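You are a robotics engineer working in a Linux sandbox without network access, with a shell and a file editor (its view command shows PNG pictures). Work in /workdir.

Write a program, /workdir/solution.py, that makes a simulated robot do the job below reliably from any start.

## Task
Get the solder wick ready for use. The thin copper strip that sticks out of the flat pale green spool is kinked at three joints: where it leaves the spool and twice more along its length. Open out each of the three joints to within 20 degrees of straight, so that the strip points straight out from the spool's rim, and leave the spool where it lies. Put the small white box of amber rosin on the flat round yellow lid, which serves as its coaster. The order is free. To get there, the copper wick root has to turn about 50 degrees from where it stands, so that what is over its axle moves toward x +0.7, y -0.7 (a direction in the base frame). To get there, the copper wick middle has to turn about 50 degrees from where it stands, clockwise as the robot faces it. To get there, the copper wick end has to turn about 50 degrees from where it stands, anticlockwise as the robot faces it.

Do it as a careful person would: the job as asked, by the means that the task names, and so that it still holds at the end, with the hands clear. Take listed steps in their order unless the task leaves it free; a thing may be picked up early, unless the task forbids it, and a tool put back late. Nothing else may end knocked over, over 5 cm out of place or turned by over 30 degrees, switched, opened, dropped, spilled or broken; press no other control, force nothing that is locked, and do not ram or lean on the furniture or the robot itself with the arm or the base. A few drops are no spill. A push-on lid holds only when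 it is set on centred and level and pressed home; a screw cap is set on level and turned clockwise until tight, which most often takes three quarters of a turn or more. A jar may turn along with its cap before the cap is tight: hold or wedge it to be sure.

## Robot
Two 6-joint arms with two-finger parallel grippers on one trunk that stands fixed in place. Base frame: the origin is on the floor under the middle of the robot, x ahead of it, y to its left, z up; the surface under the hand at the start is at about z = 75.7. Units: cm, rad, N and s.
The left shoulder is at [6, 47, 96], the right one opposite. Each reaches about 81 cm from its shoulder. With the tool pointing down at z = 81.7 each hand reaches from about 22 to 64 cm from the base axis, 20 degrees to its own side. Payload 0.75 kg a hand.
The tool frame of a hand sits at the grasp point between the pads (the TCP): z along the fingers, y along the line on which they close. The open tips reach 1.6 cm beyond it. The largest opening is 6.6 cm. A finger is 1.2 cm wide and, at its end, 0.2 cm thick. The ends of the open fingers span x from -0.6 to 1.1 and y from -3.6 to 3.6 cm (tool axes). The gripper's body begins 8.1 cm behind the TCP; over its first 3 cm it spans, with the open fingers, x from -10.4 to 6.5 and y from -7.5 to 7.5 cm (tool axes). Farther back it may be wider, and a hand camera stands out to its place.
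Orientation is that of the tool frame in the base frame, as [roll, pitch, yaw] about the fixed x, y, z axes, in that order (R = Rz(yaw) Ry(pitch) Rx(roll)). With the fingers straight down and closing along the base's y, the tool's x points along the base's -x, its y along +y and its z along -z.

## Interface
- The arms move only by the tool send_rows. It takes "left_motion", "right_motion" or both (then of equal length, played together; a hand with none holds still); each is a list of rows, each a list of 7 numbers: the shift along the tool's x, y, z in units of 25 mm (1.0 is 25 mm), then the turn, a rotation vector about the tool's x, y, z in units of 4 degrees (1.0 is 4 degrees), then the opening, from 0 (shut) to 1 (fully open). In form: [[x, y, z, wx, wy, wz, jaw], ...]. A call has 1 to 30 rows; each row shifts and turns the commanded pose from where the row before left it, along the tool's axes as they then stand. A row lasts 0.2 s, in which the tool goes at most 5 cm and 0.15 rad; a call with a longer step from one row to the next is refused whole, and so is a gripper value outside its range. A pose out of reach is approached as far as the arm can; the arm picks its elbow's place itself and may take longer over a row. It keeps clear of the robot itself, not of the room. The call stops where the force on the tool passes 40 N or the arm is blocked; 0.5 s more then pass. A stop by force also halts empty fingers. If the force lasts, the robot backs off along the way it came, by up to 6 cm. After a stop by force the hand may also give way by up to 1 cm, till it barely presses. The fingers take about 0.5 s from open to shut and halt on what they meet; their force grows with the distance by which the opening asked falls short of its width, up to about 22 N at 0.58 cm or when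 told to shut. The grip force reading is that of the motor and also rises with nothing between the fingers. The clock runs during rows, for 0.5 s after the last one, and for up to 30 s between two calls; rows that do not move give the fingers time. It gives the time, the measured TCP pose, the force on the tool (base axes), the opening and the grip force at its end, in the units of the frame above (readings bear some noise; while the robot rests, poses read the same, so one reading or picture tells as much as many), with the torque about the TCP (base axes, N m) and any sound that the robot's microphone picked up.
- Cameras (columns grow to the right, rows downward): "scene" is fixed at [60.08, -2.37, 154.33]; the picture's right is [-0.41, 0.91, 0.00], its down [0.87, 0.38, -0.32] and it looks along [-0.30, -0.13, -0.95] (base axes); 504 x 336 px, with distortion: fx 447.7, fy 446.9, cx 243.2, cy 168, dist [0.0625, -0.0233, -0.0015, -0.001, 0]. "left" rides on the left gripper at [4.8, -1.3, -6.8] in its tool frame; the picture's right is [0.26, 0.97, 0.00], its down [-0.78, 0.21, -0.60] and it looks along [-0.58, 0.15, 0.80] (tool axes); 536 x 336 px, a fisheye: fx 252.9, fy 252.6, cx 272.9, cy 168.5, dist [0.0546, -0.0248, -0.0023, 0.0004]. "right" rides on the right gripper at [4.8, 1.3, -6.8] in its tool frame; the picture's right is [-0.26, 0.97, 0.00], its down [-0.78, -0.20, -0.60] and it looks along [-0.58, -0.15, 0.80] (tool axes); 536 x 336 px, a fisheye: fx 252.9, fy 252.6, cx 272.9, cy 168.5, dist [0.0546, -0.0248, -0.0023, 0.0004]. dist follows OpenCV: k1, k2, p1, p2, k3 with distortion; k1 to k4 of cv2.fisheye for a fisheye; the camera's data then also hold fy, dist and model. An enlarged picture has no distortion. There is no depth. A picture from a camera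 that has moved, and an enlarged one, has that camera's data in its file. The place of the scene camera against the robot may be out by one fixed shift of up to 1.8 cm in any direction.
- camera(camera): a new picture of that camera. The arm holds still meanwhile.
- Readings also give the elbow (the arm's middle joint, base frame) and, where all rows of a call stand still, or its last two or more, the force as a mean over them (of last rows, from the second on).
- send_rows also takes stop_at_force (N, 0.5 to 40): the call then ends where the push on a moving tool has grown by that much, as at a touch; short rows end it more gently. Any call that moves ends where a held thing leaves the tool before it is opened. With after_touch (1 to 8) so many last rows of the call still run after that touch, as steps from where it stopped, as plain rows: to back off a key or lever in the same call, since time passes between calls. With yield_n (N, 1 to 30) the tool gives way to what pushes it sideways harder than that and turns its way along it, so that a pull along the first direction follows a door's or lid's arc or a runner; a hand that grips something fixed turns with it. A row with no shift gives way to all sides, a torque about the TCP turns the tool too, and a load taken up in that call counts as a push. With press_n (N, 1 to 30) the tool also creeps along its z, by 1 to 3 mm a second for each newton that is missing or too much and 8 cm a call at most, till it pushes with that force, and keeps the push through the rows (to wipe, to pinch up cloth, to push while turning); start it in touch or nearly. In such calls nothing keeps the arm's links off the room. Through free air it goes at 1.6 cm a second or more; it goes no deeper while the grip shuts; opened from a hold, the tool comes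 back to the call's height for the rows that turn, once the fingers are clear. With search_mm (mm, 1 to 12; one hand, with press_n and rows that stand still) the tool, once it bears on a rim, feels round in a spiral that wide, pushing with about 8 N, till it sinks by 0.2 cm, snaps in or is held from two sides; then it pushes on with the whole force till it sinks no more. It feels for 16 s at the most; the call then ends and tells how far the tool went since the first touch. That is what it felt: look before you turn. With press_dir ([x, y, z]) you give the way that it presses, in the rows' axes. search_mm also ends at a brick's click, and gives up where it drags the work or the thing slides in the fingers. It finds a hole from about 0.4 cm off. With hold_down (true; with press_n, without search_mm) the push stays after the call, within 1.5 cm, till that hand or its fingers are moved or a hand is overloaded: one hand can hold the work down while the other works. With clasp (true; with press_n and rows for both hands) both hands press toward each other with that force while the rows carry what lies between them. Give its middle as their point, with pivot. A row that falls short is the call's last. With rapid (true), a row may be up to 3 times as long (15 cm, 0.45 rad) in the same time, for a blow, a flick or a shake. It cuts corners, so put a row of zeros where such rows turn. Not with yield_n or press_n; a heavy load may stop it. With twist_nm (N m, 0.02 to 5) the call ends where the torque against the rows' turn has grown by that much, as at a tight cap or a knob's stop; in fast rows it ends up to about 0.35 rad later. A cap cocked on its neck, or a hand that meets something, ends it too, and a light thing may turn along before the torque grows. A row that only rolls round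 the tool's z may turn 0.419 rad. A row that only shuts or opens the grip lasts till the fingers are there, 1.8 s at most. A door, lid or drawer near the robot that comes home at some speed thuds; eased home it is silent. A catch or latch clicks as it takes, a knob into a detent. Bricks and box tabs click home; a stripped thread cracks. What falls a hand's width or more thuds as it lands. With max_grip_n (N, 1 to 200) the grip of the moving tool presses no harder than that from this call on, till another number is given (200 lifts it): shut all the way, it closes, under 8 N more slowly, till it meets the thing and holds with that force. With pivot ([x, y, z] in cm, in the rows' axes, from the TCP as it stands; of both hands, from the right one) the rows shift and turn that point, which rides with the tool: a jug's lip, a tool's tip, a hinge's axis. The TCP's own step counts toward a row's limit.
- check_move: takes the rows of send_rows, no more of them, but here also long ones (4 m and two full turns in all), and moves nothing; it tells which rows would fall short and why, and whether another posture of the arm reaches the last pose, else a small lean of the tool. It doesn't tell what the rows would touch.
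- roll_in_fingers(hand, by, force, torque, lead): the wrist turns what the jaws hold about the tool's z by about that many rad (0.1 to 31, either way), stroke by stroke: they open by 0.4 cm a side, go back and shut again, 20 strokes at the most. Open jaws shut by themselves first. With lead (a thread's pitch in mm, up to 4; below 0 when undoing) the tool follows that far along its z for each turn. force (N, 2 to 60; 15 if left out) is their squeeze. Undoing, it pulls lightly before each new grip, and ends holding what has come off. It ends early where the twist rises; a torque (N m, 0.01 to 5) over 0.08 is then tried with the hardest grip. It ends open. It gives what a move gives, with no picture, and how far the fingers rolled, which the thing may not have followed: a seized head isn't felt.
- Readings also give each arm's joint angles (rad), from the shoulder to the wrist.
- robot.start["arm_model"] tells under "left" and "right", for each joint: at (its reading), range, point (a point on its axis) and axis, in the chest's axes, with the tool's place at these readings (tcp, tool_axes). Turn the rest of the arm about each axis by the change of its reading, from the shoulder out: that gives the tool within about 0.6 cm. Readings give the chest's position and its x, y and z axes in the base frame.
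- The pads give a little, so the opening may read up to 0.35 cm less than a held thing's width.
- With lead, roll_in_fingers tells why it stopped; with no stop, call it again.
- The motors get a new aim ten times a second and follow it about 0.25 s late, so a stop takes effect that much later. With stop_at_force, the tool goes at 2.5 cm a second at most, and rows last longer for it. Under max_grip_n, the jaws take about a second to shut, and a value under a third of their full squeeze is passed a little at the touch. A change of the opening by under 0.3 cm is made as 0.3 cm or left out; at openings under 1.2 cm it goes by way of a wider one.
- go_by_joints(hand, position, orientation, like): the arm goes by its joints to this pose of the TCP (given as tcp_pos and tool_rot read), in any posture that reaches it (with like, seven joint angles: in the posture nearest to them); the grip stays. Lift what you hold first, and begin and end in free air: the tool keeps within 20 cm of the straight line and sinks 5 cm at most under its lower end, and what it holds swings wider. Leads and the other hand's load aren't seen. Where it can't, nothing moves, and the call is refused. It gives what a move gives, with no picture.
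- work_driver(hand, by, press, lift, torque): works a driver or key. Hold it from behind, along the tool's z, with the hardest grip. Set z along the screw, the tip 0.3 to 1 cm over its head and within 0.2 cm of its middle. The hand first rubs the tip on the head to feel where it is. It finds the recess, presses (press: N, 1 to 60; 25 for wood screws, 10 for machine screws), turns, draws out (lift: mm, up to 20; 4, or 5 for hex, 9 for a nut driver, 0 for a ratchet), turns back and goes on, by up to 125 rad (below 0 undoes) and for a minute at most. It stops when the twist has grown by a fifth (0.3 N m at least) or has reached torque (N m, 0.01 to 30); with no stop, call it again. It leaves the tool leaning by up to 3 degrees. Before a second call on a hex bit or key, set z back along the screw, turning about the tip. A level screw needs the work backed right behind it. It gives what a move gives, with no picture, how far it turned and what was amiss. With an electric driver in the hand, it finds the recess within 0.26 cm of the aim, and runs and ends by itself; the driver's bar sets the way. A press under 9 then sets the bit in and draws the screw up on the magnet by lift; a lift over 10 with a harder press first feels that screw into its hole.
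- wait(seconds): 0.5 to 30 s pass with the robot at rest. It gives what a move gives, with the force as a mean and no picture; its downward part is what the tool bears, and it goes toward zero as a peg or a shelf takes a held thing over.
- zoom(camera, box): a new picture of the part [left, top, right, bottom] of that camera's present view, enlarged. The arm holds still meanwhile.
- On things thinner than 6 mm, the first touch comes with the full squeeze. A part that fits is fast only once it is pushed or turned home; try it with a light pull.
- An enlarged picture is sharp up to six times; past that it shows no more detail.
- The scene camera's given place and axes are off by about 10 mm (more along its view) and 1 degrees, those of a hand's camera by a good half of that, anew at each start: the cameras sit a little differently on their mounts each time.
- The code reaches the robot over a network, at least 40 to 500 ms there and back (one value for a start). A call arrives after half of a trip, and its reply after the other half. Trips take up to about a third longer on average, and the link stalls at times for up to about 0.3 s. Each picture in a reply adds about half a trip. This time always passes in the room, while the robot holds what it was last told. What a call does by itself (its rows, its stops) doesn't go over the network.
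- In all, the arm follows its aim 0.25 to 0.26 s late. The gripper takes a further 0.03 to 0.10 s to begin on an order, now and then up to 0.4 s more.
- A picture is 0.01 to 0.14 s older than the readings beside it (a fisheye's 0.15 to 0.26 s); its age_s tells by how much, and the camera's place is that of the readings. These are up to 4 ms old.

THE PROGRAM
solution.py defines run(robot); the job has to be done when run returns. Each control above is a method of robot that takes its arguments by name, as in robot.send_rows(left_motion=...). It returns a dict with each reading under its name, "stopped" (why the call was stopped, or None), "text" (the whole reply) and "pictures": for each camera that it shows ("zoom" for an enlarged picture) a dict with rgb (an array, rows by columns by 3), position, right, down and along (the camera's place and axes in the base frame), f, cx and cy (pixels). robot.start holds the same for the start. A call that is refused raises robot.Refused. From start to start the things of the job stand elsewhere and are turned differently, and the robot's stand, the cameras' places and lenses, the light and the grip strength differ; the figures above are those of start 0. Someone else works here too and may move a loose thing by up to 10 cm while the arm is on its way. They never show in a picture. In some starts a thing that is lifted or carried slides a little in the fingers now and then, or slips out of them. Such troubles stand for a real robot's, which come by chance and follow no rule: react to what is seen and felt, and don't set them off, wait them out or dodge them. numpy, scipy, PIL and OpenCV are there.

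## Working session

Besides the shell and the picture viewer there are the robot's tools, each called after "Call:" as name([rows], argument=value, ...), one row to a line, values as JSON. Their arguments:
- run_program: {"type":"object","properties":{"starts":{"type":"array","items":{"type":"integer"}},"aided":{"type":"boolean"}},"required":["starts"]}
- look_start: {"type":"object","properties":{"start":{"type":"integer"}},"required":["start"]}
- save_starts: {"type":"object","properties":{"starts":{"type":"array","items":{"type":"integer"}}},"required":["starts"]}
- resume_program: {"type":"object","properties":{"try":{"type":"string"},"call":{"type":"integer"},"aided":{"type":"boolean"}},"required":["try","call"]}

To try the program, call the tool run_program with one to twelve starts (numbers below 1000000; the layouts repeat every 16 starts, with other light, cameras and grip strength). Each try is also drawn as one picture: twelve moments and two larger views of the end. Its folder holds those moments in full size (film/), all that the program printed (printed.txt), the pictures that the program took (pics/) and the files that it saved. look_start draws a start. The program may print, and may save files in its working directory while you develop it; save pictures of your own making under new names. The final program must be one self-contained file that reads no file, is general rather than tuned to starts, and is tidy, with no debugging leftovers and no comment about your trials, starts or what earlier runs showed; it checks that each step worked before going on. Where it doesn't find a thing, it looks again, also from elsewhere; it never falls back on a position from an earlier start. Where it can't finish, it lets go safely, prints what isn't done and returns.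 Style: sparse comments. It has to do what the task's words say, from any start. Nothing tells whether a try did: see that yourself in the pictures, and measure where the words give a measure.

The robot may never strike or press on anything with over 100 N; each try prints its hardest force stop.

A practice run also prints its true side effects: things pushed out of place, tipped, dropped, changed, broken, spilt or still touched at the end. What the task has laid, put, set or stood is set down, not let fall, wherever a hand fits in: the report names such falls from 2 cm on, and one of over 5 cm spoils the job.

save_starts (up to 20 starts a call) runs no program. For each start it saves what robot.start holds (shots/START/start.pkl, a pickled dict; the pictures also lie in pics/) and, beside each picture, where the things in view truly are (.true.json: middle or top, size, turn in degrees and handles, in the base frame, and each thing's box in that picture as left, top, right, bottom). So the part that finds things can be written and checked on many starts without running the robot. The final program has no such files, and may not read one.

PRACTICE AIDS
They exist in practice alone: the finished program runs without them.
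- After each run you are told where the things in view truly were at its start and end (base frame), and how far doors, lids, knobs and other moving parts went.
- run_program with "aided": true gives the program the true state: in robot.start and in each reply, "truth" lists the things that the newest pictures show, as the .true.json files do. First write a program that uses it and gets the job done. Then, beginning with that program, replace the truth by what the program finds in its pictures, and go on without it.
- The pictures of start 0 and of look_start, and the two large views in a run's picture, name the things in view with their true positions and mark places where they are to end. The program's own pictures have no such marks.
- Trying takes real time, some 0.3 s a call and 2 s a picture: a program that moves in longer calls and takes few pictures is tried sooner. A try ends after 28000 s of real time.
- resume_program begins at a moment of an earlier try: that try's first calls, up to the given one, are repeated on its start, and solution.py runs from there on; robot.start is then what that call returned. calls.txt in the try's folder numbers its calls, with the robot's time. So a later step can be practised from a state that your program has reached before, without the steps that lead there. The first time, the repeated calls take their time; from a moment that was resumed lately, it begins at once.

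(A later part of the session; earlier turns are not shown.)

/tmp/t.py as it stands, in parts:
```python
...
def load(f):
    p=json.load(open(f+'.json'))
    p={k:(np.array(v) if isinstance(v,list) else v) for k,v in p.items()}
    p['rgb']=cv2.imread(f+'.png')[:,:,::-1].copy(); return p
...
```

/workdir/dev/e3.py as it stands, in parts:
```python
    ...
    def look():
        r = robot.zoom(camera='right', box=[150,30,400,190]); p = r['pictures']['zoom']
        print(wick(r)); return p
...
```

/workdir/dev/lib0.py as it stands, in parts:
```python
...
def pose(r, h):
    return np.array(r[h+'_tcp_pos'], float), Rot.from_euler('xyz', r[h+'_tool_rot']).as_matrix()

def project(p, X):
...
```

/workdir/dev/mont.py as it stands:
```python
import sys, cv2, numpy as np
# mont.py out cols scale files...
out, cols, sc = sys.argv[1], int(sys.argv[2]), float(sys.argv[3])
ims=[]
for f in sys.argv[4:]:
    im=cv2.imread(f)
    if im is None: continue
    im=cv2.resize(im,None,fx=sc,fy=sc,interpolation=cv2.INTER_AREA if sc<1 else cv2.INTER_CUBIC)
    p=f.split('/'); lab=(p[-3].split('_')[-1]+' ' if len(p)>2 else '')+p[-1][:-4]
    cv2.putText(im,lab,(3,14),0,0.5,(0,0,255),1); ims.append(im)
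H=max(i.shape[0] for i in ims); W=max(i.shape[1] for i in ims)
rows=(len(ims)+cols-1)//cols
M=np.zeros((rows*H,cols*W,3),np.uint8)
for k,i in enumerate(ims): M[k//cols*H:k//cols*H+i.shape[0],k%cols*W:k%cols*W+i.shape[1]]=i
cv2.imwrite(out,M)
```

View /tmp/a.png

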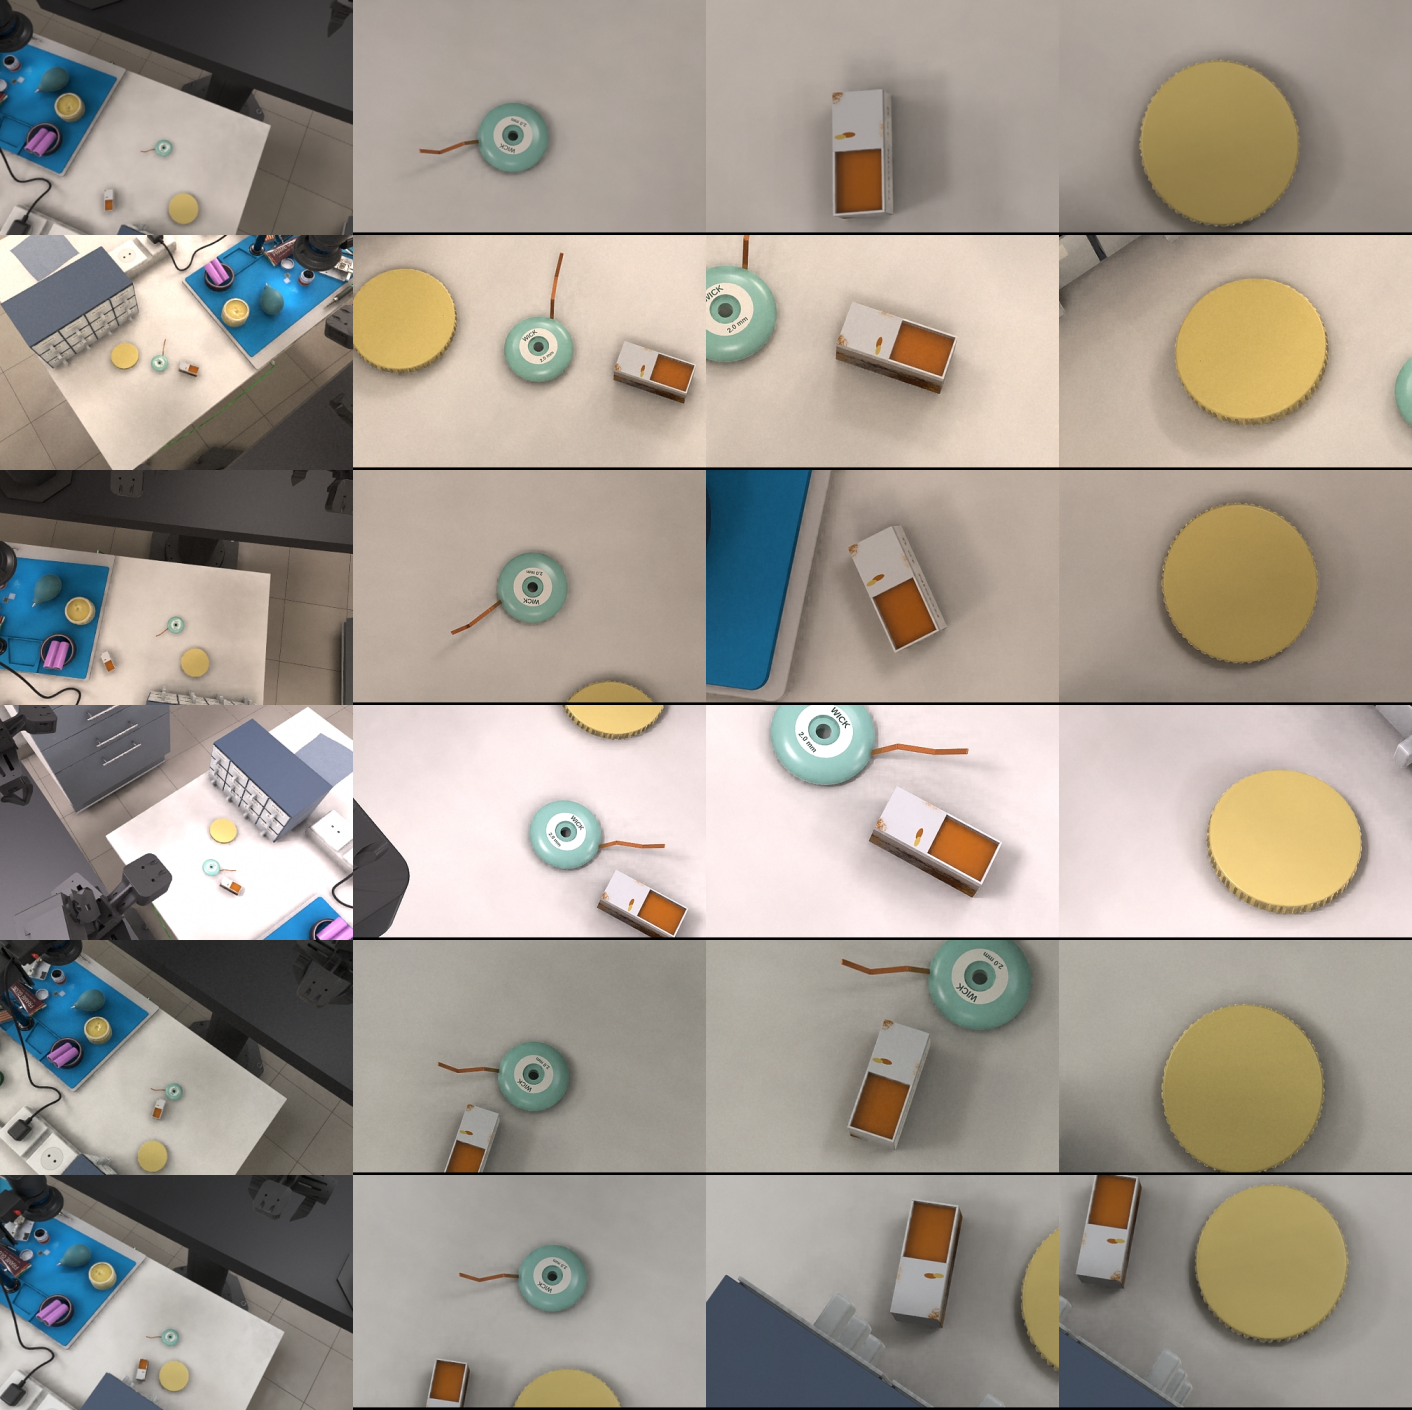

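```bash
cd /workdir; cat > /tmp/g.py <<'EOF'
import sys; sys.path.insert(0,'/workdir/dev')
from lib0 import *
ims=[]
for s in (0,3,7,12,14,15):
    log=pickle.load(open(f'runs/006_start{s}/log.pkl','rb'))
    for h in ('left','right'):
        res=[]
        for k in ('open','shut'):
            r=log[h+'_'+k]; p=r['pictures']['zoom']; q,Q=pose(r,h)
            if k=='open': ims.append(cv2.resize(p['rgb'][:,:,::-1],None,fx=.5,fy=.5,interpolation=cv2.INTER_AREA))
            xs,ys=np.meshgrid(np.arange(-2,2.5,.01),np.arange(-5.5,5.5,.01),indexing='ij')
            P=q+np.stack([xs,ys,xs*0+1.6],-1)@Q.T
            uv=project(p,P.reshape(-1,3)).reshape(*xs.shape,2).astype(np.float32)
            g=cv2.remap(cv2.GaussianBlur(p['rgb'],(0,0),.8).max(2),uv[...,0],uv[...,1],cv2.INTER_LINEAR,borderValue=255)
            dark=np.percentile(g,3); br=np.median(g[-100:][g[-100:]<255])
            m=(g<(dark+br)/2).astype(np.uint8)
            n,lab=cv2.connectedComponents(m)
            for l in set(lab[0])-{0}:
                X,Y=xs[lab==l],ys[lab==l]
                if len(X)<2000: continue
                t=X>X.max()-0.035
                res.append((k,round(X.max(),2),round(Y[t].mean(),2),round(np.ptp(Y[t]),2)))
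        print(s,h,log[h+'_open'][h+'_grip_width'],Q.T@(p['position']-q),[(a,float(b),float(c),float(d)) for a,b,c,d in res],p['f'],dark,br)
cv2.imwrite('/tmp/a.png',np.vstack([np.hstack(ims[:6]),np.hstack(ims[6:])]))
EOF
python3 /tmp/g.py
```

```text
Traceback (most recent call last):
  File "/tmp/g.py", line 9, in <module>
    r=log[h+'_'+k]; p=r['pictures']['zoom']; q,Q=pose(r,h)
                                                 ~~~~^^^^^
  File "/workdir/dev/lib0.py", line 6, in pose
    return np.array(r[h+'_tcp_pos'], float), Rot.from_euler('xyz', r[h+'_tool_rot']).as_matrix()
                    ~^^^^^^^^^^^^^^
KeyError: 'left_tcp_pos'
```

View /tmp/a.png

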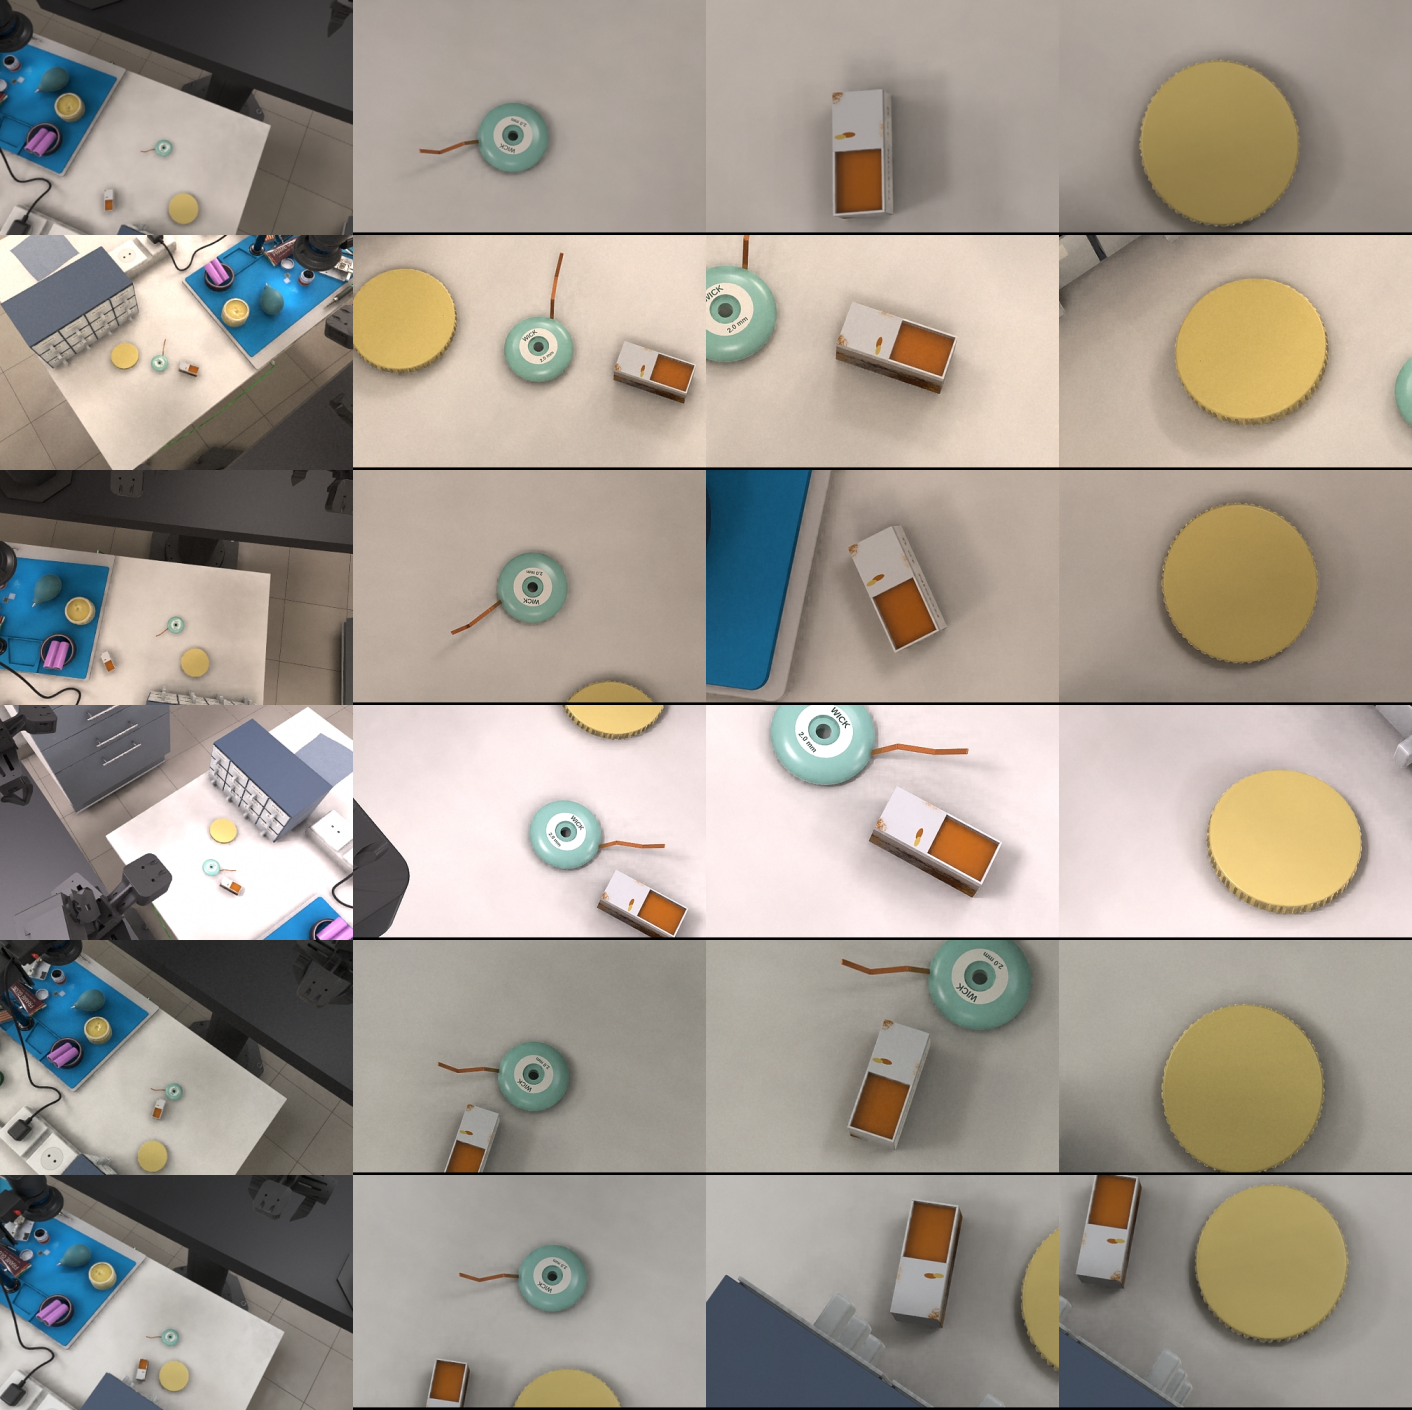

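```bash
cd /workdir; cat > /tmp/g.py <<'EOF'
import sys; sys.path.insert(0,'/workdir/dev')
from lib0 import *
ims=[]
for s in (0,3,7,12,14,15):
    log=pickle.load(open(f'runs/006_start{s}/log.pkl','rb')); st=pickle.load(open(f'shots/{s}/start.pkl','rb'))
    for h in ('left','right'):
        res=[]
        q,Q=pose(st,h); p0=st['pictures'][h]
        mount={k:Q.T@p0[k] for k in ('right','down','along')}; mount['position']=Q.T@(p0['position']-q)
        for k in ('open','shut'):
            r=log[h+'_'+k]; p=dict(r['pictures']['zoom'],**mount)
            if k=='open': ims.append(cv2.resize(p['rgb'][:,:,::-1],None,fx=.4,fy=.4,interpolation=cv2.INTER_AREA))
            xs,ys=np.meshgrid(np.arange(-2,2.5,.01),np.arange(-5.5,5.5,.01),indexing='ij')
            P=np.stack([xs,ys,xs*0+1.6],-1)
            uv=project(p,P.reshape(-1,3)).reshape(*xs.shape,2).astype(np.float32)
            g=cv2.remap(cv2.GaussianBlur(p['rgb'],(0,0),.8).max(2),uv[...,0],uv[...,1],cv2.INTER_LINEAR,borderValue=255)
            dark=np.percentile(g,3); br=np.median(g[-100:][g[-100:]<255])
            m=(g<(dark+br)/2).astype(np.uint8)
            n,lab=cv2.connectedComponents(m)
            for l in set(lab[0])-{0}:
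                X,Y=xs[lab==l],ys[lab==l]
                if len(X)<2000: continue
                t=X>X.max()-0.035
                res.append((k,round(X.max(),2),round(Y[t].mean(),2),round(np.ptp(Y[t]),2)))
        print(s,h,mount['position'],[(a[0],float(b),float(c),float(d)) for a,b,c,d in res],dark,br)
print(r.keys(), r['text'])
cv2.imwrite('/tmp/a.png',np.vstack([np.hstack(ims[:6]),np.hstack(ims[6:])]))
EOF
python3 /tmp/g.py
```

```text
0 left [ 4.72 -1.29 -6.81] [('o', 1.31, -3.64, 0.27), ('o', 1.34, 3.74, 0.33), ('s', 1.33, 0.06, 0.24)] 7.0 174.0
0 right [ 4.74  1.31 -6.84] [('o', 2.39, -5.04, 0.05), ('o', 0.19, 2.66, 0.24), ('s', 0.18, -0.84, 0.24)] 28.0 156.0
3 left [ 4.71 -1.26 -6.84] [('o', 0.89, -3.66, 0.12), ('o', -1.61, -1.51, 0.48), ('o', 0.45, 2.96, 0.23), ('s', 0.46, -0.12, 0.2)] 26.0 171.0
3 right [ 4.79  1.35 -6.85] [('o', 2.49, -4.77, 0.22), ('o', 0.24, 4.56, 0.22), ('s', 0.72, 1.14, 0.1)] 27.0 181.0
7 left [ 4.72 -1.22 -6.83] [('o', 0.71, -3.51, 0.21), ('o', 0.73, 3.11, 0.26), ('s', 0.73, -0.19, 0.21)] 7.0 169.0
7 right [ 4.78  1.35 -6.84] [('o', 2.49, -4.77, 0.19), ('o', 1.13, 2.93, 0.22), ('s', 1.13, -0.41, 0.23)] 13.0 201.0
12 left [ 4.76 -1.31 -6.83] [('o', 0.53, -3.48, 0.21), ('o', 0.61, 3.68, 0.27), ('s', 0.58, 0.13, 0.24)] 35.0 204.0
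12 right [ 4.64  1.23 -6.85] [('o', 2.49, -4.77, 0.18), ('o', 0.86, 2.66, 0.22), ('s', 0.87, -0.54, 0.22)] 16.0 194.0
14 left [ 4.72 -1.19 -6.83] [('o', 0.02, -3.85, 0.21), ('o', 0.01, 3.6, 0.23), ('s', 0.02, -0.12, 0.24)] 27.0 149.0
14 right [ 4.81  1.3  -6.82] [('o', 2.49, -4.99, 0.13), ('o', 0.89, 3.7, 0.24), ('s', 0.88, 0.25, 0.22)] 10.0 162.0
15 left [ 4.81 -1.23 -6.84] [('o', 0.55, -3.73, 0.25), ('o', 0.62, 4.4, 0.29), ('s', 0.59, 0.35, 0.27)] 41.0 203.0
15 right [ 4.78  1.19 -6.81] [('o', 1.23, -3.72, 0.28), ('o', 1.3, 3.26, 0.27), ('s', 1.28, -0.24, 0.22)] 14.0 191.0
dict_keys(['stopped', 'text', '3.61 times; it has an f, cx and cy of its own', 'truth', 'pictures']) 3.61 times; it has an f, cx and cy of its own
```

View /tmp/a.png

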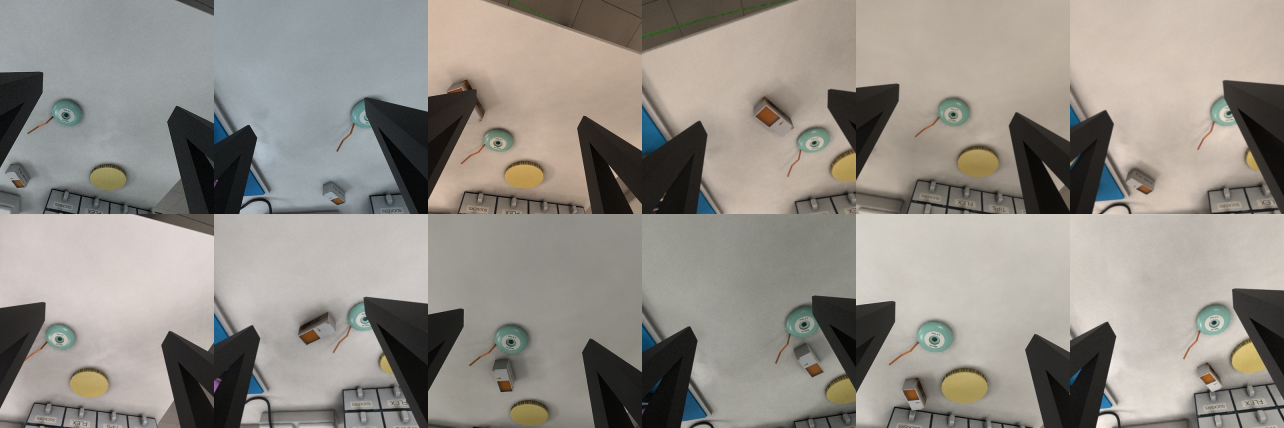

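```bash
cd /workdir; cat > dev/p1.py <<'EOF'
"""Presses the solder wick's strip flat and stands the rosin box on the yellow lid.

Lengths are in cm and angles in degrees, in the base frame, unless said otherwise.
"""
import itertools

import cv2
import numpy as np
from scipy.ndimage import map_coordinates
from scipy.optimize import least_squares
from scipy.spatial.transform import Rotation

BENCH = 75.0
UP = np.array([0.0, 0.0, 1.0])

SPOOL_RADIUS, SPOOL_HEIGHT = 2.25, 0.8
LABEL_RADII = (1.235, 0.68)
STRIP_ROOT = np.array([2.13, -0.5, 0.3])
STRIP_LENGTHS = (1.6, 1.6, 1.7)
LID_RADIUS, LID_HEIGHT = 3.52, 0.9
BOX_SIZE = np.array([4.8, 2.0, 2.2])
WINDOW = (0.05, 2.3, 0.88)


class Trouble(Exception):
    """A step did not work out; the job goes on from a fresh look."""


def turn(axis, angle):
    return Rotation.from_euler(axis, angle, degrees=True).as_matrix()


def heading(angle):
    return np.array([np.cos(np.radians(angle)), np.sin(np.radians(angle)), 0.0])


def bearing(vector):
    return np.degrees(np.arctan2(vector[1], vector[0]))


def wrap(angle, period=360.0):
    return (angle + period / 2) % period - period / 2


def apart(a, b):
    return float(np.hypot(a[0] - b[0], a[1] - b[1]))


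def ring(radius, count):
    a = np.linspace(0, 2 * np.pi, count, endpoint=False)
    return radius * np.column_stack([np.cos(a), np.sin(a), 0 * a])


# ---------------------------------------------------------------- pictures

class View:
    """A picture with its camera's geometry and its colours taken against the white bench."""

    def __init__(self, picture, shift=0.0):
        self.rgb = np.asarray(picture["rgb"])
        self.at = np.asarray(picture["position"], float) + shift
        self.axes = np.array([picture[k] for k in ("right", "down", "along")], float)
        self.focal = np.array([picture["f"], picture.get("fy", picture["f"])], float)
        self.middle = np.array([picture["cx"], picture["cy"]], float)
        self.model = picture.get("model")
        self.dist = np.asarray(picture.get("dist", ()), float)
        smooth = cv2.GaussianBlur(self.rgb.astype(np.float32), (0, 0), 0.8) + 4
        flat = smooth[::3, ::3].reshape(-1, 3)
        pale = flat[flat.min(1) > 0.62 * flat.max(1)]
        pale = pale[pale.sum(1) >= np.percentile(pale.sum(1), 60)] if len(pale) else flat
        self.colour = (smooth / np.median(pale, axis=0)).astype(np.float32)

    def pixels(self, points):
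        c = (np.asarray(points, float) - self.at) @ self.axes.T
        depth = np.maximum(c[..., 2], 1e-3)
        x, y = c[..., 0] / depth, c[..., 1] / depth
        k, r2 = self.dist, x * x + y * y
        if self.model == "fisheye":
            r = np.sqrt(r2) + 1e-9
            t = np.arctan(r)
            s = t * (1 + k[0] * t**2 + k[1] * t**4 + k[2] * t**6 + k[3] * t**8) / r
            x, y = x * s, y * s
        elif len(k):
            r2 = np.minimum(r2, 1.5)
            s = 1 + k[0] * r2 + k[1] * r2**2 + k[4] * r2**3
            x, y = (x * s + 2 * k[2] * x * y + k[3] * (r2 + 2 * x * x),
                    y * s + 2 * k[3] * x * y + k[2] * (r2 + 2 * y * y))
        return np.stack([x, y], -1) * self.focal + self.middle

    def shows(self, points):
        uv = self.pixels(points)
        return np.all((uv >= 1) & (uv <= np.array(self.rgb.shape[1::-1]) - 2), axis=-1)

    def scale(self, point):
        """Pixels per cm at that point."""
        return self.focal[0] / max((point - self.at) @ self.axes[2], 1.0)

    def level_with(self, point, z):
        """The point at height z on the line of sight through the given one."""
        return self.at + (point - self.at) * (z - self.at[2]) / (point[2] - self.at[2])


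class Chart:
    """A view redrawn to scale on a level plane; rows run along x, columns along y."""

    def __init__(self, view, centre, half, cell):
        self.cell = cell
        self.corner = np.asarray(centre, float) - [*np.broadcast_to(half, 2), 0]
        size = np.round(2 * np.broadcast_to(half, 2) / cell).astype(int) + 1
        self.points = self.place(np.moveaxis(np.indices(size), 0, -1))
        uv = view.pixels(self.points).astype(np.float32)
        self.seen = view.shows(self.points)
        self.colour = cv2.remap(view.colour, uv[..., 0], uv[..., 1], cv2.INTER_LINEAR,
                                borderValue=(0.01, 0.01, 0.01))

    def place(self, index):
        index = np.asarray(index, float)
        return self.corner + self.cell * np.concatenate([index, 0 * index[..., :1]], -1)

    def read(self, image, points):
        return sample(image, ((points - self.corner) / self.cell)[..., 1::-1])

    def disc(self, radius):
        n = 2 * max(1, round(radius / self.cell)) + 1
        return cv2.getStructuringElement(cv2.MORPH_ELLIPSE, (n, n))

    def morph(self, mask, operation, radius):
        return cv2.morphologyEx(mask.astype(np.uint8), operation, self.disc(radius)) > 0

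    def blobs(self, mask, least, most):
        """Middle, area and mask of each patch whose area (cm²) lies between the limits."""
        count, labels, stats, middles = cv2.connectedComponentsWithStats(mask.astype(np.uint8))
        areas = stats[:, cv2.CC_STAT_AREA] * self.cell**2
        return [(self.place(middles[i][::-1]), areas[i], labels == i)
                for i in range(1, count) if least <= areas[i] <= most]


def sample(image, uv):
    """Values of a one- or three-channel image between its pixels."""
    if image.ndim == 3:
        return np.stack([sample(image[..., c], uv) for c in range(3)], -1)
    return map_coordinates(image.astype(np.float32, copy=False), [uv[..., 1], uv[..., 0]],
                           order=1, mode="nearest")


def tints(colour):
    """How red and how blue a colour is against its green, and how light it is."""
    r, g, b = np.moveaxis(np.maximum(colour, 1e-3), -1, 0)
    return np.log(r / g), np.log(b / g), np.maximum(np.maximum(r, g), b)


def is_green(colour):
    red, blue, light = tints(colour)
    return (red < -0.12) & (blue < 0.1 - 0.1 * red) & (blue > 0.75 * red) & (light > 0.35)


def is_yellow(colour):
    red, blue, light = tints(colour)
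    return (blue < -0.27) & (red > -0.1) & (red < -0.42 * blue) & (light > 0.35)


def is_amber(colour):
    red, blue, light = tints(colour)
    return (red > 0.3) & (blue < -0.4) & (light > 0.25)


def is_copper(colour):
    red, blue, light = tints(colour)
    return (red > 0.13) & (red - blue > 0.25) & (red > -0.42 * blue) & (light > 0.16)


def is_blue(colour):
    red, blue, _ = tints(colour)
    return (red < -0.6) & (blue > 0.12)


def is_bench(colour):
    red, blue, light = tints(colour)
    return (np.abs(red) < 0.12) & (np.abs(blue) < 0.16) & (light > 0.45)


def filled(mask):
    outlines, _ = cv2.findContours(mask.astype(np.uint8), cv2.RETR_EXTERNAL, cv2.CHAIN_APPROX_NONE)
    return cv2.drawContours(np.zeros(mask.shape, np.uint8), outlines, -1, 1, -1) > 0


def spot_things(view):
    """Rough places of the spool, the lid and the box's amber window, or None for each not seen."""
    chart = Chart(view, (47, 0, BENCH + 1), (25, 42), 0.15)
    colour = chart.colour
    bench, blue = is_bench(colour), is_blue(colour)

    def best(candidates, radius, area):
        scored = []
        for middle, size, flaw in candidates:
            round_it = middle + ring(radius, 24)
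            flaw += abs(np.log(size / area)) + 3 * chart.read(blue, round_it).mean()
            flaw += 1 - chart.read(bench, round_it).mean()
            scored.append((flaw, middle))
        flaw, middle = min(scored, key=lambda s: s[0], default=(np.inf, None))
        return middle if flaw < 1.3 else None

    green = is_green(colour)
    spools = [(middle, size, 3 * abs(green[mask].mean() - 0.78)) for middle, size, mask
              in chart.blobs(filled(chart.morph(green, cv2.MORPH_CLOSE, 0.3)), 8, 30)]
    yellow = chart.morph(is_yellow(colour), cv2.MORPH_OPEN, 0.45)
    lids = [(middle, size, 5 * colour[chart.morph(mask, cv2.MORPH_ERODE, 0.6)][:, 2].std())
            for middle, size, mask in chart.blobs(yellow, 18, 75)]
    amber = chart.morph(is_amber(colour), cv2.MORPH_OPEN, 0.45)
    windows = [(middle, size, 0) for middle, size, _ in chart.blobs(amber, 1.3, 10)]
    return {"spool": best(spools, 3.2, 16), "lid": best(lids, 4.8, 40), "box": best(windows, 2.4, 3.8)}
EOF
cat > dev/t1.py <<'EOF'
import sys,json,pickle,glob,os; sys.path.insert(0,'/workdir/dev')
from p1 import *
np.set_printoptions(precision=2, suppress=True, linewidth=160)
N={'spool':'solder wick spool','lid':'flux tub lid','box':'rosin box'}
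for s in sorted(int(d) for d in os.listdir('/workdir/shots')):
    st=pickle.load(open(f'/workdir/shots/{s}/start.pkl','rb'))
    T={t['name']:t for t in json.load(open(f'/workdir/shots/{s}/pics/000_scene.true.json'))['things']}
    line=f'{s:3d}'
    for c in sys.argv[1:]:
        v=View(st['pictures'][c]); f=spot_things(v); line+=' |'
        for k in N:
            t=np.array(T[N[k]]['centre'])
            if k=='box' and f[k] is not None: f[k]=v.level_with(f[k],77.2); t=t+1.2*heading(T[N[k]]['yaw'])
            line+=' %s'%('     None    ' if f[k] is None else '(%5.1f,%5.1f)'%tuple((f[k]-t)[:2]))
    print(line)
EOF
python3 dev/t1.py scene left right
```

```text
  0 | (  1.7, -0.5) (  1.3, -0.4) (  1.5, -0.2) | ( -1.3,  1.2) ( -0.8,  0.4)      None     | (  0.8,  0.9) (  1.8,  1.0)      None    
  1 | ( -1.0,  0.1) ( -1.3, -0.1) ( -1.2,  0.2) |      None     ( -1.8, -2.1)      None     |      None          None          None    
  2 | ( -1.7, -1.1) ( -1.9, -1.2) ( -1.7, -0.9) | (  1.7, -0.4) (  2.4, -0.5)      None     | ( -0.9, -0.7)      None          None    
  3 | ( -0.3, -0.4) ( -0.4, -0.5) (  0.1, -0.4) | ( -0.7, -1.3)      None     ( -0.3, -1.3) | ( -0.1,  0.9)      None     (  0.2,  1.1)
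  4 | ( -1.3, -0.9) ( -1.5, -1.1) ( -1.5, -0.8) | ( -2.8, -2.9) ( -3.3, -2.5)      None     | (  1.6,  1.6)      None          None    
  5 | ( -1.7, -0.9) ( -1.9, -1.0) ( -1.8, -0.8) |      None          None          None     | (  0.3,  1.7)      None          None    
  6 | ( -1.3,  0.7) ( -1.8,  0.5) ( -1.5,  1.0) | ( -2.2, -0.7) ( -3.8, -0.2)      None     |      None          None          None    
  7 | ( -0.0,  0.1) ( -0.3, -0.0) ( -0.3,  0.5) | (  0.9,  1.1) (  0.4,  1.3)      None     | (  1.7, -0.5) (  1.5, -0.6)      None    
  8 | ( -0.7,  0.3) ( -0.8,  0.0) ( -0.8,  0.2) | ( -0.0, -0.8) ( -1.1, -0.3)      None     | (  0.2, -3.7)      None          None    
  9 | (  0.9,  1.8) (  1.0,  1.8) (  0.9,  1.8) | ( -1.5, -0.5) ( -1.1, -1.0)      None     | ( 25.4,-43.6)      None          None    
 10 | (  1.9, -0.2) (  1.7, -0.4) (  2.1, -0.0) | ( -1.1, -3.4) ( -0.8, -3.6)      None     |      None          None     (  1.7, -0.2)
 11 | ( -1.1, -0.2) ( -1.4, -0.4) ( -1.2,  0.1) | (  0.5,  1.1) (  0.2,  0.8)      None     | (  0.8,  0.3) (  1.1,  0.8) (  1.1,  0.7)
 12 | (  1.0, -1.9) (  1.0, -2.0) (  1.2, -1.7) | (  1.4,  0.5)      None     (  1.8,  0.3) | ( -2.2,  2.6) ( -1.8,  2.4) ( -2.4,  2.2)
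 13 | ( -0.9,  0.7) ( -1.0,  0.8) ( -0.7,  0.9) | ( -2.3, -0.8) ( -1.9, -1.6)      None     |      None          None     (  1.0, -1.2)
 14 | (  0.9,  0.9) (  0.8,  0.9) (  0.7,  0.8) | (  0.9,  1.0) (  1.1,  1.1)      None     | ( -1.1, -0.0)      None     ( -1.0,  0.6)
 15 | ( -1.5,  0.7) ( -1.9,  0.5) ( -1.9,  0.8) | (  0.3,  0.5) ( -0.9, -0.1)      None     | ( 21.9,-42.5)      None     ( -2.1, -3.5)
```

Call:
save_starts(starts=[16,17,18,19,20,21,22,23,24,25,26,27,28,29,30,31,32,33,34,35])

```text
shots/16: start.pkl, pics/000_scene.true.json, pics/000_right.true.json, pics/000_left.true.json
shots/17: start.pkl, pics/000_scene.true.json, pics/000_right.true.json, pics/000_left.true.json
shots/18: start.pkl, pics/000_scene.true.json, pics/000_right.true.json, pics/000_left.true.json
shots/19: start.pkl, pics/000_scene.true.json, pics/000_right.true.json, pics/000_left.true.json
start 20: the simulator could not run this start; take another
shots/21: start.pkl, pics/000_scene.true.json, pics/000_right.true.json, pics/000_left.true.json
shots/22: start.pkl, pics/000_scene.true.json, pics/000_right.true.json, pics/000_left.true.json
shots/23: start.pkl, pics/000_scene.true.json, pics/000_right.true.json, pics/000_left.true.json
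shots/24: start.pkl, pics/000_scene.true.json, pics/000_right.true.json, pics/000_left.true.json
shots/25: start.pkl, pics/000_scene.true.json, pics/000_right.true.json, pics/000_left.true.json
shots/26: start.pkl, pics/000_scene.true.json, pics/000_right.true.json, pics/000_left.true.json
shots/27: start.pkl, pics/000_scene.true.json, pics/000_right.true.json, pics/000_left.true.json
shots/28: start.pkl, pics/000_scene.true.json, pics/000_right.true.json, pics/000_left.true.json
shots/29: start.pkl, pics/000_scene.true.json, pics/000_right.true.json, pics/000_left.true.json
shots/30: start.pkl, pics/000_scene.true.json, pics/000_right.true.json, pics/000_left.true.json
shots/31: start.pkl, pics/000_scene.true.json, pics/000_right.true.json, pics/000_left.true.json
shots/32: start.pkl, pics/000_scene.true.json, pics/000_right.true.json, pics/000_left.true.json
shots/33: start.pkl, pics/000_scene.true.json, pics/000_right.true.json, pics/000_left.true.json
shots/34: start.pkl, pics/000_scene.true.json, pics/000_right.true.json, pics/000_left.true.json
shots/35: start.pkl, pics/000_scene.true.json, pics/000_right.true.json, pics/000_left.true.json
```

Call:
save_starts(starts=[36,37,38,39,40,41,42,43,44,45,46,47,48,49,50,51,52,53,54,55])

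```text
shots/36: start.pkl, pics/000_scene.true.json, pics/000_right.true.json, pics/000_left.true.json
shots/37: start.pkl, pics/000_scene.true.json, pics/000_right.true.json, pics/000_left.true.json
shots/38: start.pkl, pics/000_scene.true.json, pics/000_right.true.json, pics/000_left.true.json
shots/39: start.pkl, pics/000_scene.true.json, pics/000_right.true.json, pics/000_left.true.json
shots/40: start.pkl, pics/000_scene.true.json, pics/000_right.true.json, pics/000_left.true.json
shots/41: start.pkl, pics/000_scene.true.json, pics/000_right.true.json, pics/000_left.true.json
shots/42: start.pkl, pics/000_scene.true.json, pics/000_right.true.json, pics/000_left.true.json
shots/43: start.pkl, pics/000_scene.true.json, pics/000_right.true.json, pics/000_left.true.json
shots/44: start.pkl, pics/000_scene.true.json, pics/000_right.true.json, pics/000_left.true.json
shots/45: start.pkl, pics/000_scene.true.json, pics/000_right.true.json, pics/000_left.true.json
shots/46: start.pkl, pics/000_scene.true.json, pics/000_right.true.json, pics/000_left.true.json
shots/47: start.pkl, pics/000_scene.true.json, pics/000_right.true.json, pics/000_left.true.json
shots/48: start.pkl, pics/000_scene.true.json, pics/000_right.true.json, pics/000_left.true.json
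shots/49: start.pkl, pics/000_scene.true.json, pics/000_right.true.json, pics/000_left.true.json
shots/50: start.pkl, pics/000_scene.true.json, pics/000_right.true.json, pics/000_left.true.json
shots/51: start.pkl, pics/000_scene.true.json, pics/000_right.true.json, pics/000_left.true.json
shots/52: start.pkl, pics/000_scene.true.json, pics/000_right.true.json, pics/000_left.true.json
shots/53: start.pkl, pics/000_scene.true.json, pics/000_right.true.json, pics/000_left.true.json
shots/54: start.pkl, pics/000_scene.true.json, pics/000_right.true.json, pics/000_left.true.json
shots/55: start.pkl, pics/000_scene.true.json, pics/000_right.true.json, pics/000_left.true.json
```

```bash
cd /workdir; python3 dev/t1.py scene | awk 'NR>16' | paste - - ; python3 - <<'EOF'
import json,os
for s in (1,17,33,49,2,18,34,50):
    T={t['name']:t for t in json.load(open(f'/workdir/shots/{s}/pics/000_scene.true.json'))['things']}
    print(s,[T[n]['centre'][:2] for n in ('solder wick spool','flux tub lid','rosin box')],T['rosin box']['yaw'], json.load(open(f'/workdir/shots/{s}/pics/000_scene.json'))['position'])
EOF
```

```text
 16 | ( -0.7,  0.2) ( -0.8,  0.1) ( -1.0,  0.3)	 17 | (  0.4, -0.4) (  0.4, -0.4) (  0.3, -0.4)
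 18 | ( -0.7, -0.3) ( -1.2, -0.4) ( -1.1, -0.1)	 19 | ( -0.6,  0.5) ( -0.7,  0.6) ( -0.5,  0.2)
 21 | (  0.5,  1.3) (  0.6,  1.4) (  0.9,  1.2)	 22 | ( -1.8,  2.3) ( -2.3,  2.2) ( -2.0,  2.7)
 23 | (  1.1, -0.4) (  1.0, -0.7) (  0.3, -0.1)	 24 | (  0.0,  0.8) ( -0.1,  0.6) (  0.0,  0.6)
 25 | (  0.7, -1.4) (  0.5, -1.3) (  0.7, -1.1)	 26 | (  1.1,  0.1) (  0.9, -0.1) (  1.0,  0.3)
 27 | ( -1.3, -1.3) ( -1.0, -1.6) ( -1.4, -1.5)	 28 | ( -0.3, -0.9) ( -0.2, -1.1) ( -0.3, -0.9)
 29 | ( -0.8,  0.1) ( -1.1, -0.3) ( -1.3,  0.6)	 30 | (  0.3, -1.2) (  0.0, -1.4) (  0.3, -1.2)
1 [[47.0, -6.0], [55.5, 0.0], [55.8, -6.5]] 11.0 [27.66, -11.32, 153.62]
17 [[47.0, -6.0], [55.5, 0.0], [55.8, -6.5]] 11.0 [62.01, 2.47, 151.34]
33 [[47.0, -6.0], [55.5, 0.0], [55.8, -6.5]] 11.0 [44.8, 17.1, 150.49]
49 [[47.0, -6.0], [55.5, 0.0], [55.8, -6.5]] 11.0 [52.82, -15.07, 154.02]
2 [[47.0, 4.0], [59.0, 14.4], [60.0, 5.8]] -143.0 [29.0, -6.43, 155.76]
18 [[47.0, 4.0], [59.0, 14.4], [60.0, 5.8]] -143.0 [59.93, 8.38, 154.9]
34 [[47.0, 4.0], [59.0, 14.4], [60.0, 5.8]] -143.0 [28.21, 8.8, 155.71]
50 [[47.0, 4.0], [59.0, 14.4], [60.0, 5.8]] -143.0 [64.49, -3.84, 152.93]Traceback (most recent call last):
  File "/workdir/dev/t1.py", line 12, in <module>
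    t=np.array(T[N[k]]['centre'])
               ~^^^^^^
KeyError: 'solder wick spool'
```

```bash
cd /workdir; cat > dev/tu.py <<'EOF'
import sys,json,pickle,glob,os; sys.path.insert(0,'/workdir/dev')
import numpy as np
np.set_printoptions(precision=2, suppress=True, linewidth=160)
N={'spool':'solder wick spool','lid':'flux tub lid','box':'rosin box'}
def truth(s): return {t['name']:t for t in json.load(open(f'/workdir/shots/{s%16}/pics/000_scene.true.json'))['things']}
def start(s): return pickle.load(open(f'/workdir/shots/{s}/start.pkl','rb'))
SHOTS=sorted(int(d) for d in os.listdir('/workdir/shots'))
EOF
sed -i 's/^    T={t.*$/    T=truth(s)/; s/^from p1 import \*/from p1 import *\nfrom tu import */' dev/t1.py; python3 dev/t1.py scene | awk 'NR>30' | paste - - ; python3 dev/mont.py /tmp/a.png 4 0.75 shots/{31,32,33,34,35,36,37,38,39,40,41,42,43,44,45,46}/pics/000_scene.png
```

```text
 31 | ( -1.0, -0.5) ( -0.9, -0.7) ( -0.9, -0.6)	 32 | ( -0.6, -0.7) ( -0.8, -0.9) ( -1.1, -0.7)
 33 | (  1.3,  0.7) (  1.1,  0.7) (  1.2,  0.6)	 34 | ( -1.3,  1.9) ( -1.7,  1.6) ( -1.5,  1.9)
 35 | (  1.0,  0.2) (  1.0,  0.1) (  1.3,  0.2)	 36 | ( -1.2, -0.9) ( -1.4, -0.9) ( -1.4, -0.6)
 37 | (  1.8, -1.8) (  1.6, -2.0) (  1.3, -1.7)	 38 | (  0.5,  0.5) ( -0.0,  0.2) (  0.2,  0.8)
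 39 | ( -0.5,  0.9) ( -0.8,  0.8) ( -0.8,  1.3)	 40 | ( -0.1, -0.3) ( -0.3, -0.7) ( -0.3, -0.6)
 41 | ( -0.0,  0.5) ( -0.2,  0.3) ( -0.2,  0.5)	 42 | ( -1.2,  0.6) ( -1.4,  0.3) ( -1.3,  0.9)
 43 | (  0.6, -0.7) (  0.5, -0.7) (  0.4, -0.5)	 44 | ( -0.9, -1.2) ( -1.4, -1.3) ( -0.7, -0.7)
 45 | ( -1.6,  1.7) ( -1.8,  1.9) ( -1.3,  2.0)	 46 | ( -0.1, -1.2) ( -0.2, -1.3) ( -0.3, -1.3)
 47 | (  2.1,  1.9) (  2.0,  1.9) (  2.2,  2.0)	 48 | ( -0.2,  1.0) ( -0.1,  0.7) ( -0.4,  0.7)
 49 | ( -0.9, -1.1) ( -1.0, -1.2) ( -1.1, -1.1)	 50 | (  0.2,  0.9) ( -0.3,  0.7) ( -0.2,  1.1)
 51 | ( -0.3, -0.8) ( -0.2, -1.0) ( -0.3, -0.7)	 52 | ( -1.6,  1.4) ( -1.2,  1.4) ( -1.5,  1.2)
 53 | (  0.4,  2.5) (  0.5,  2.5) (  0.4,  2.3)	 54 | ( -1.2, -1.4) ( -1.3, -1.6) ( -1.3, -1.3)
 55 | (  1.5, -0.9) (  1.7, -0.9) (  1.6, -1.2)	
```

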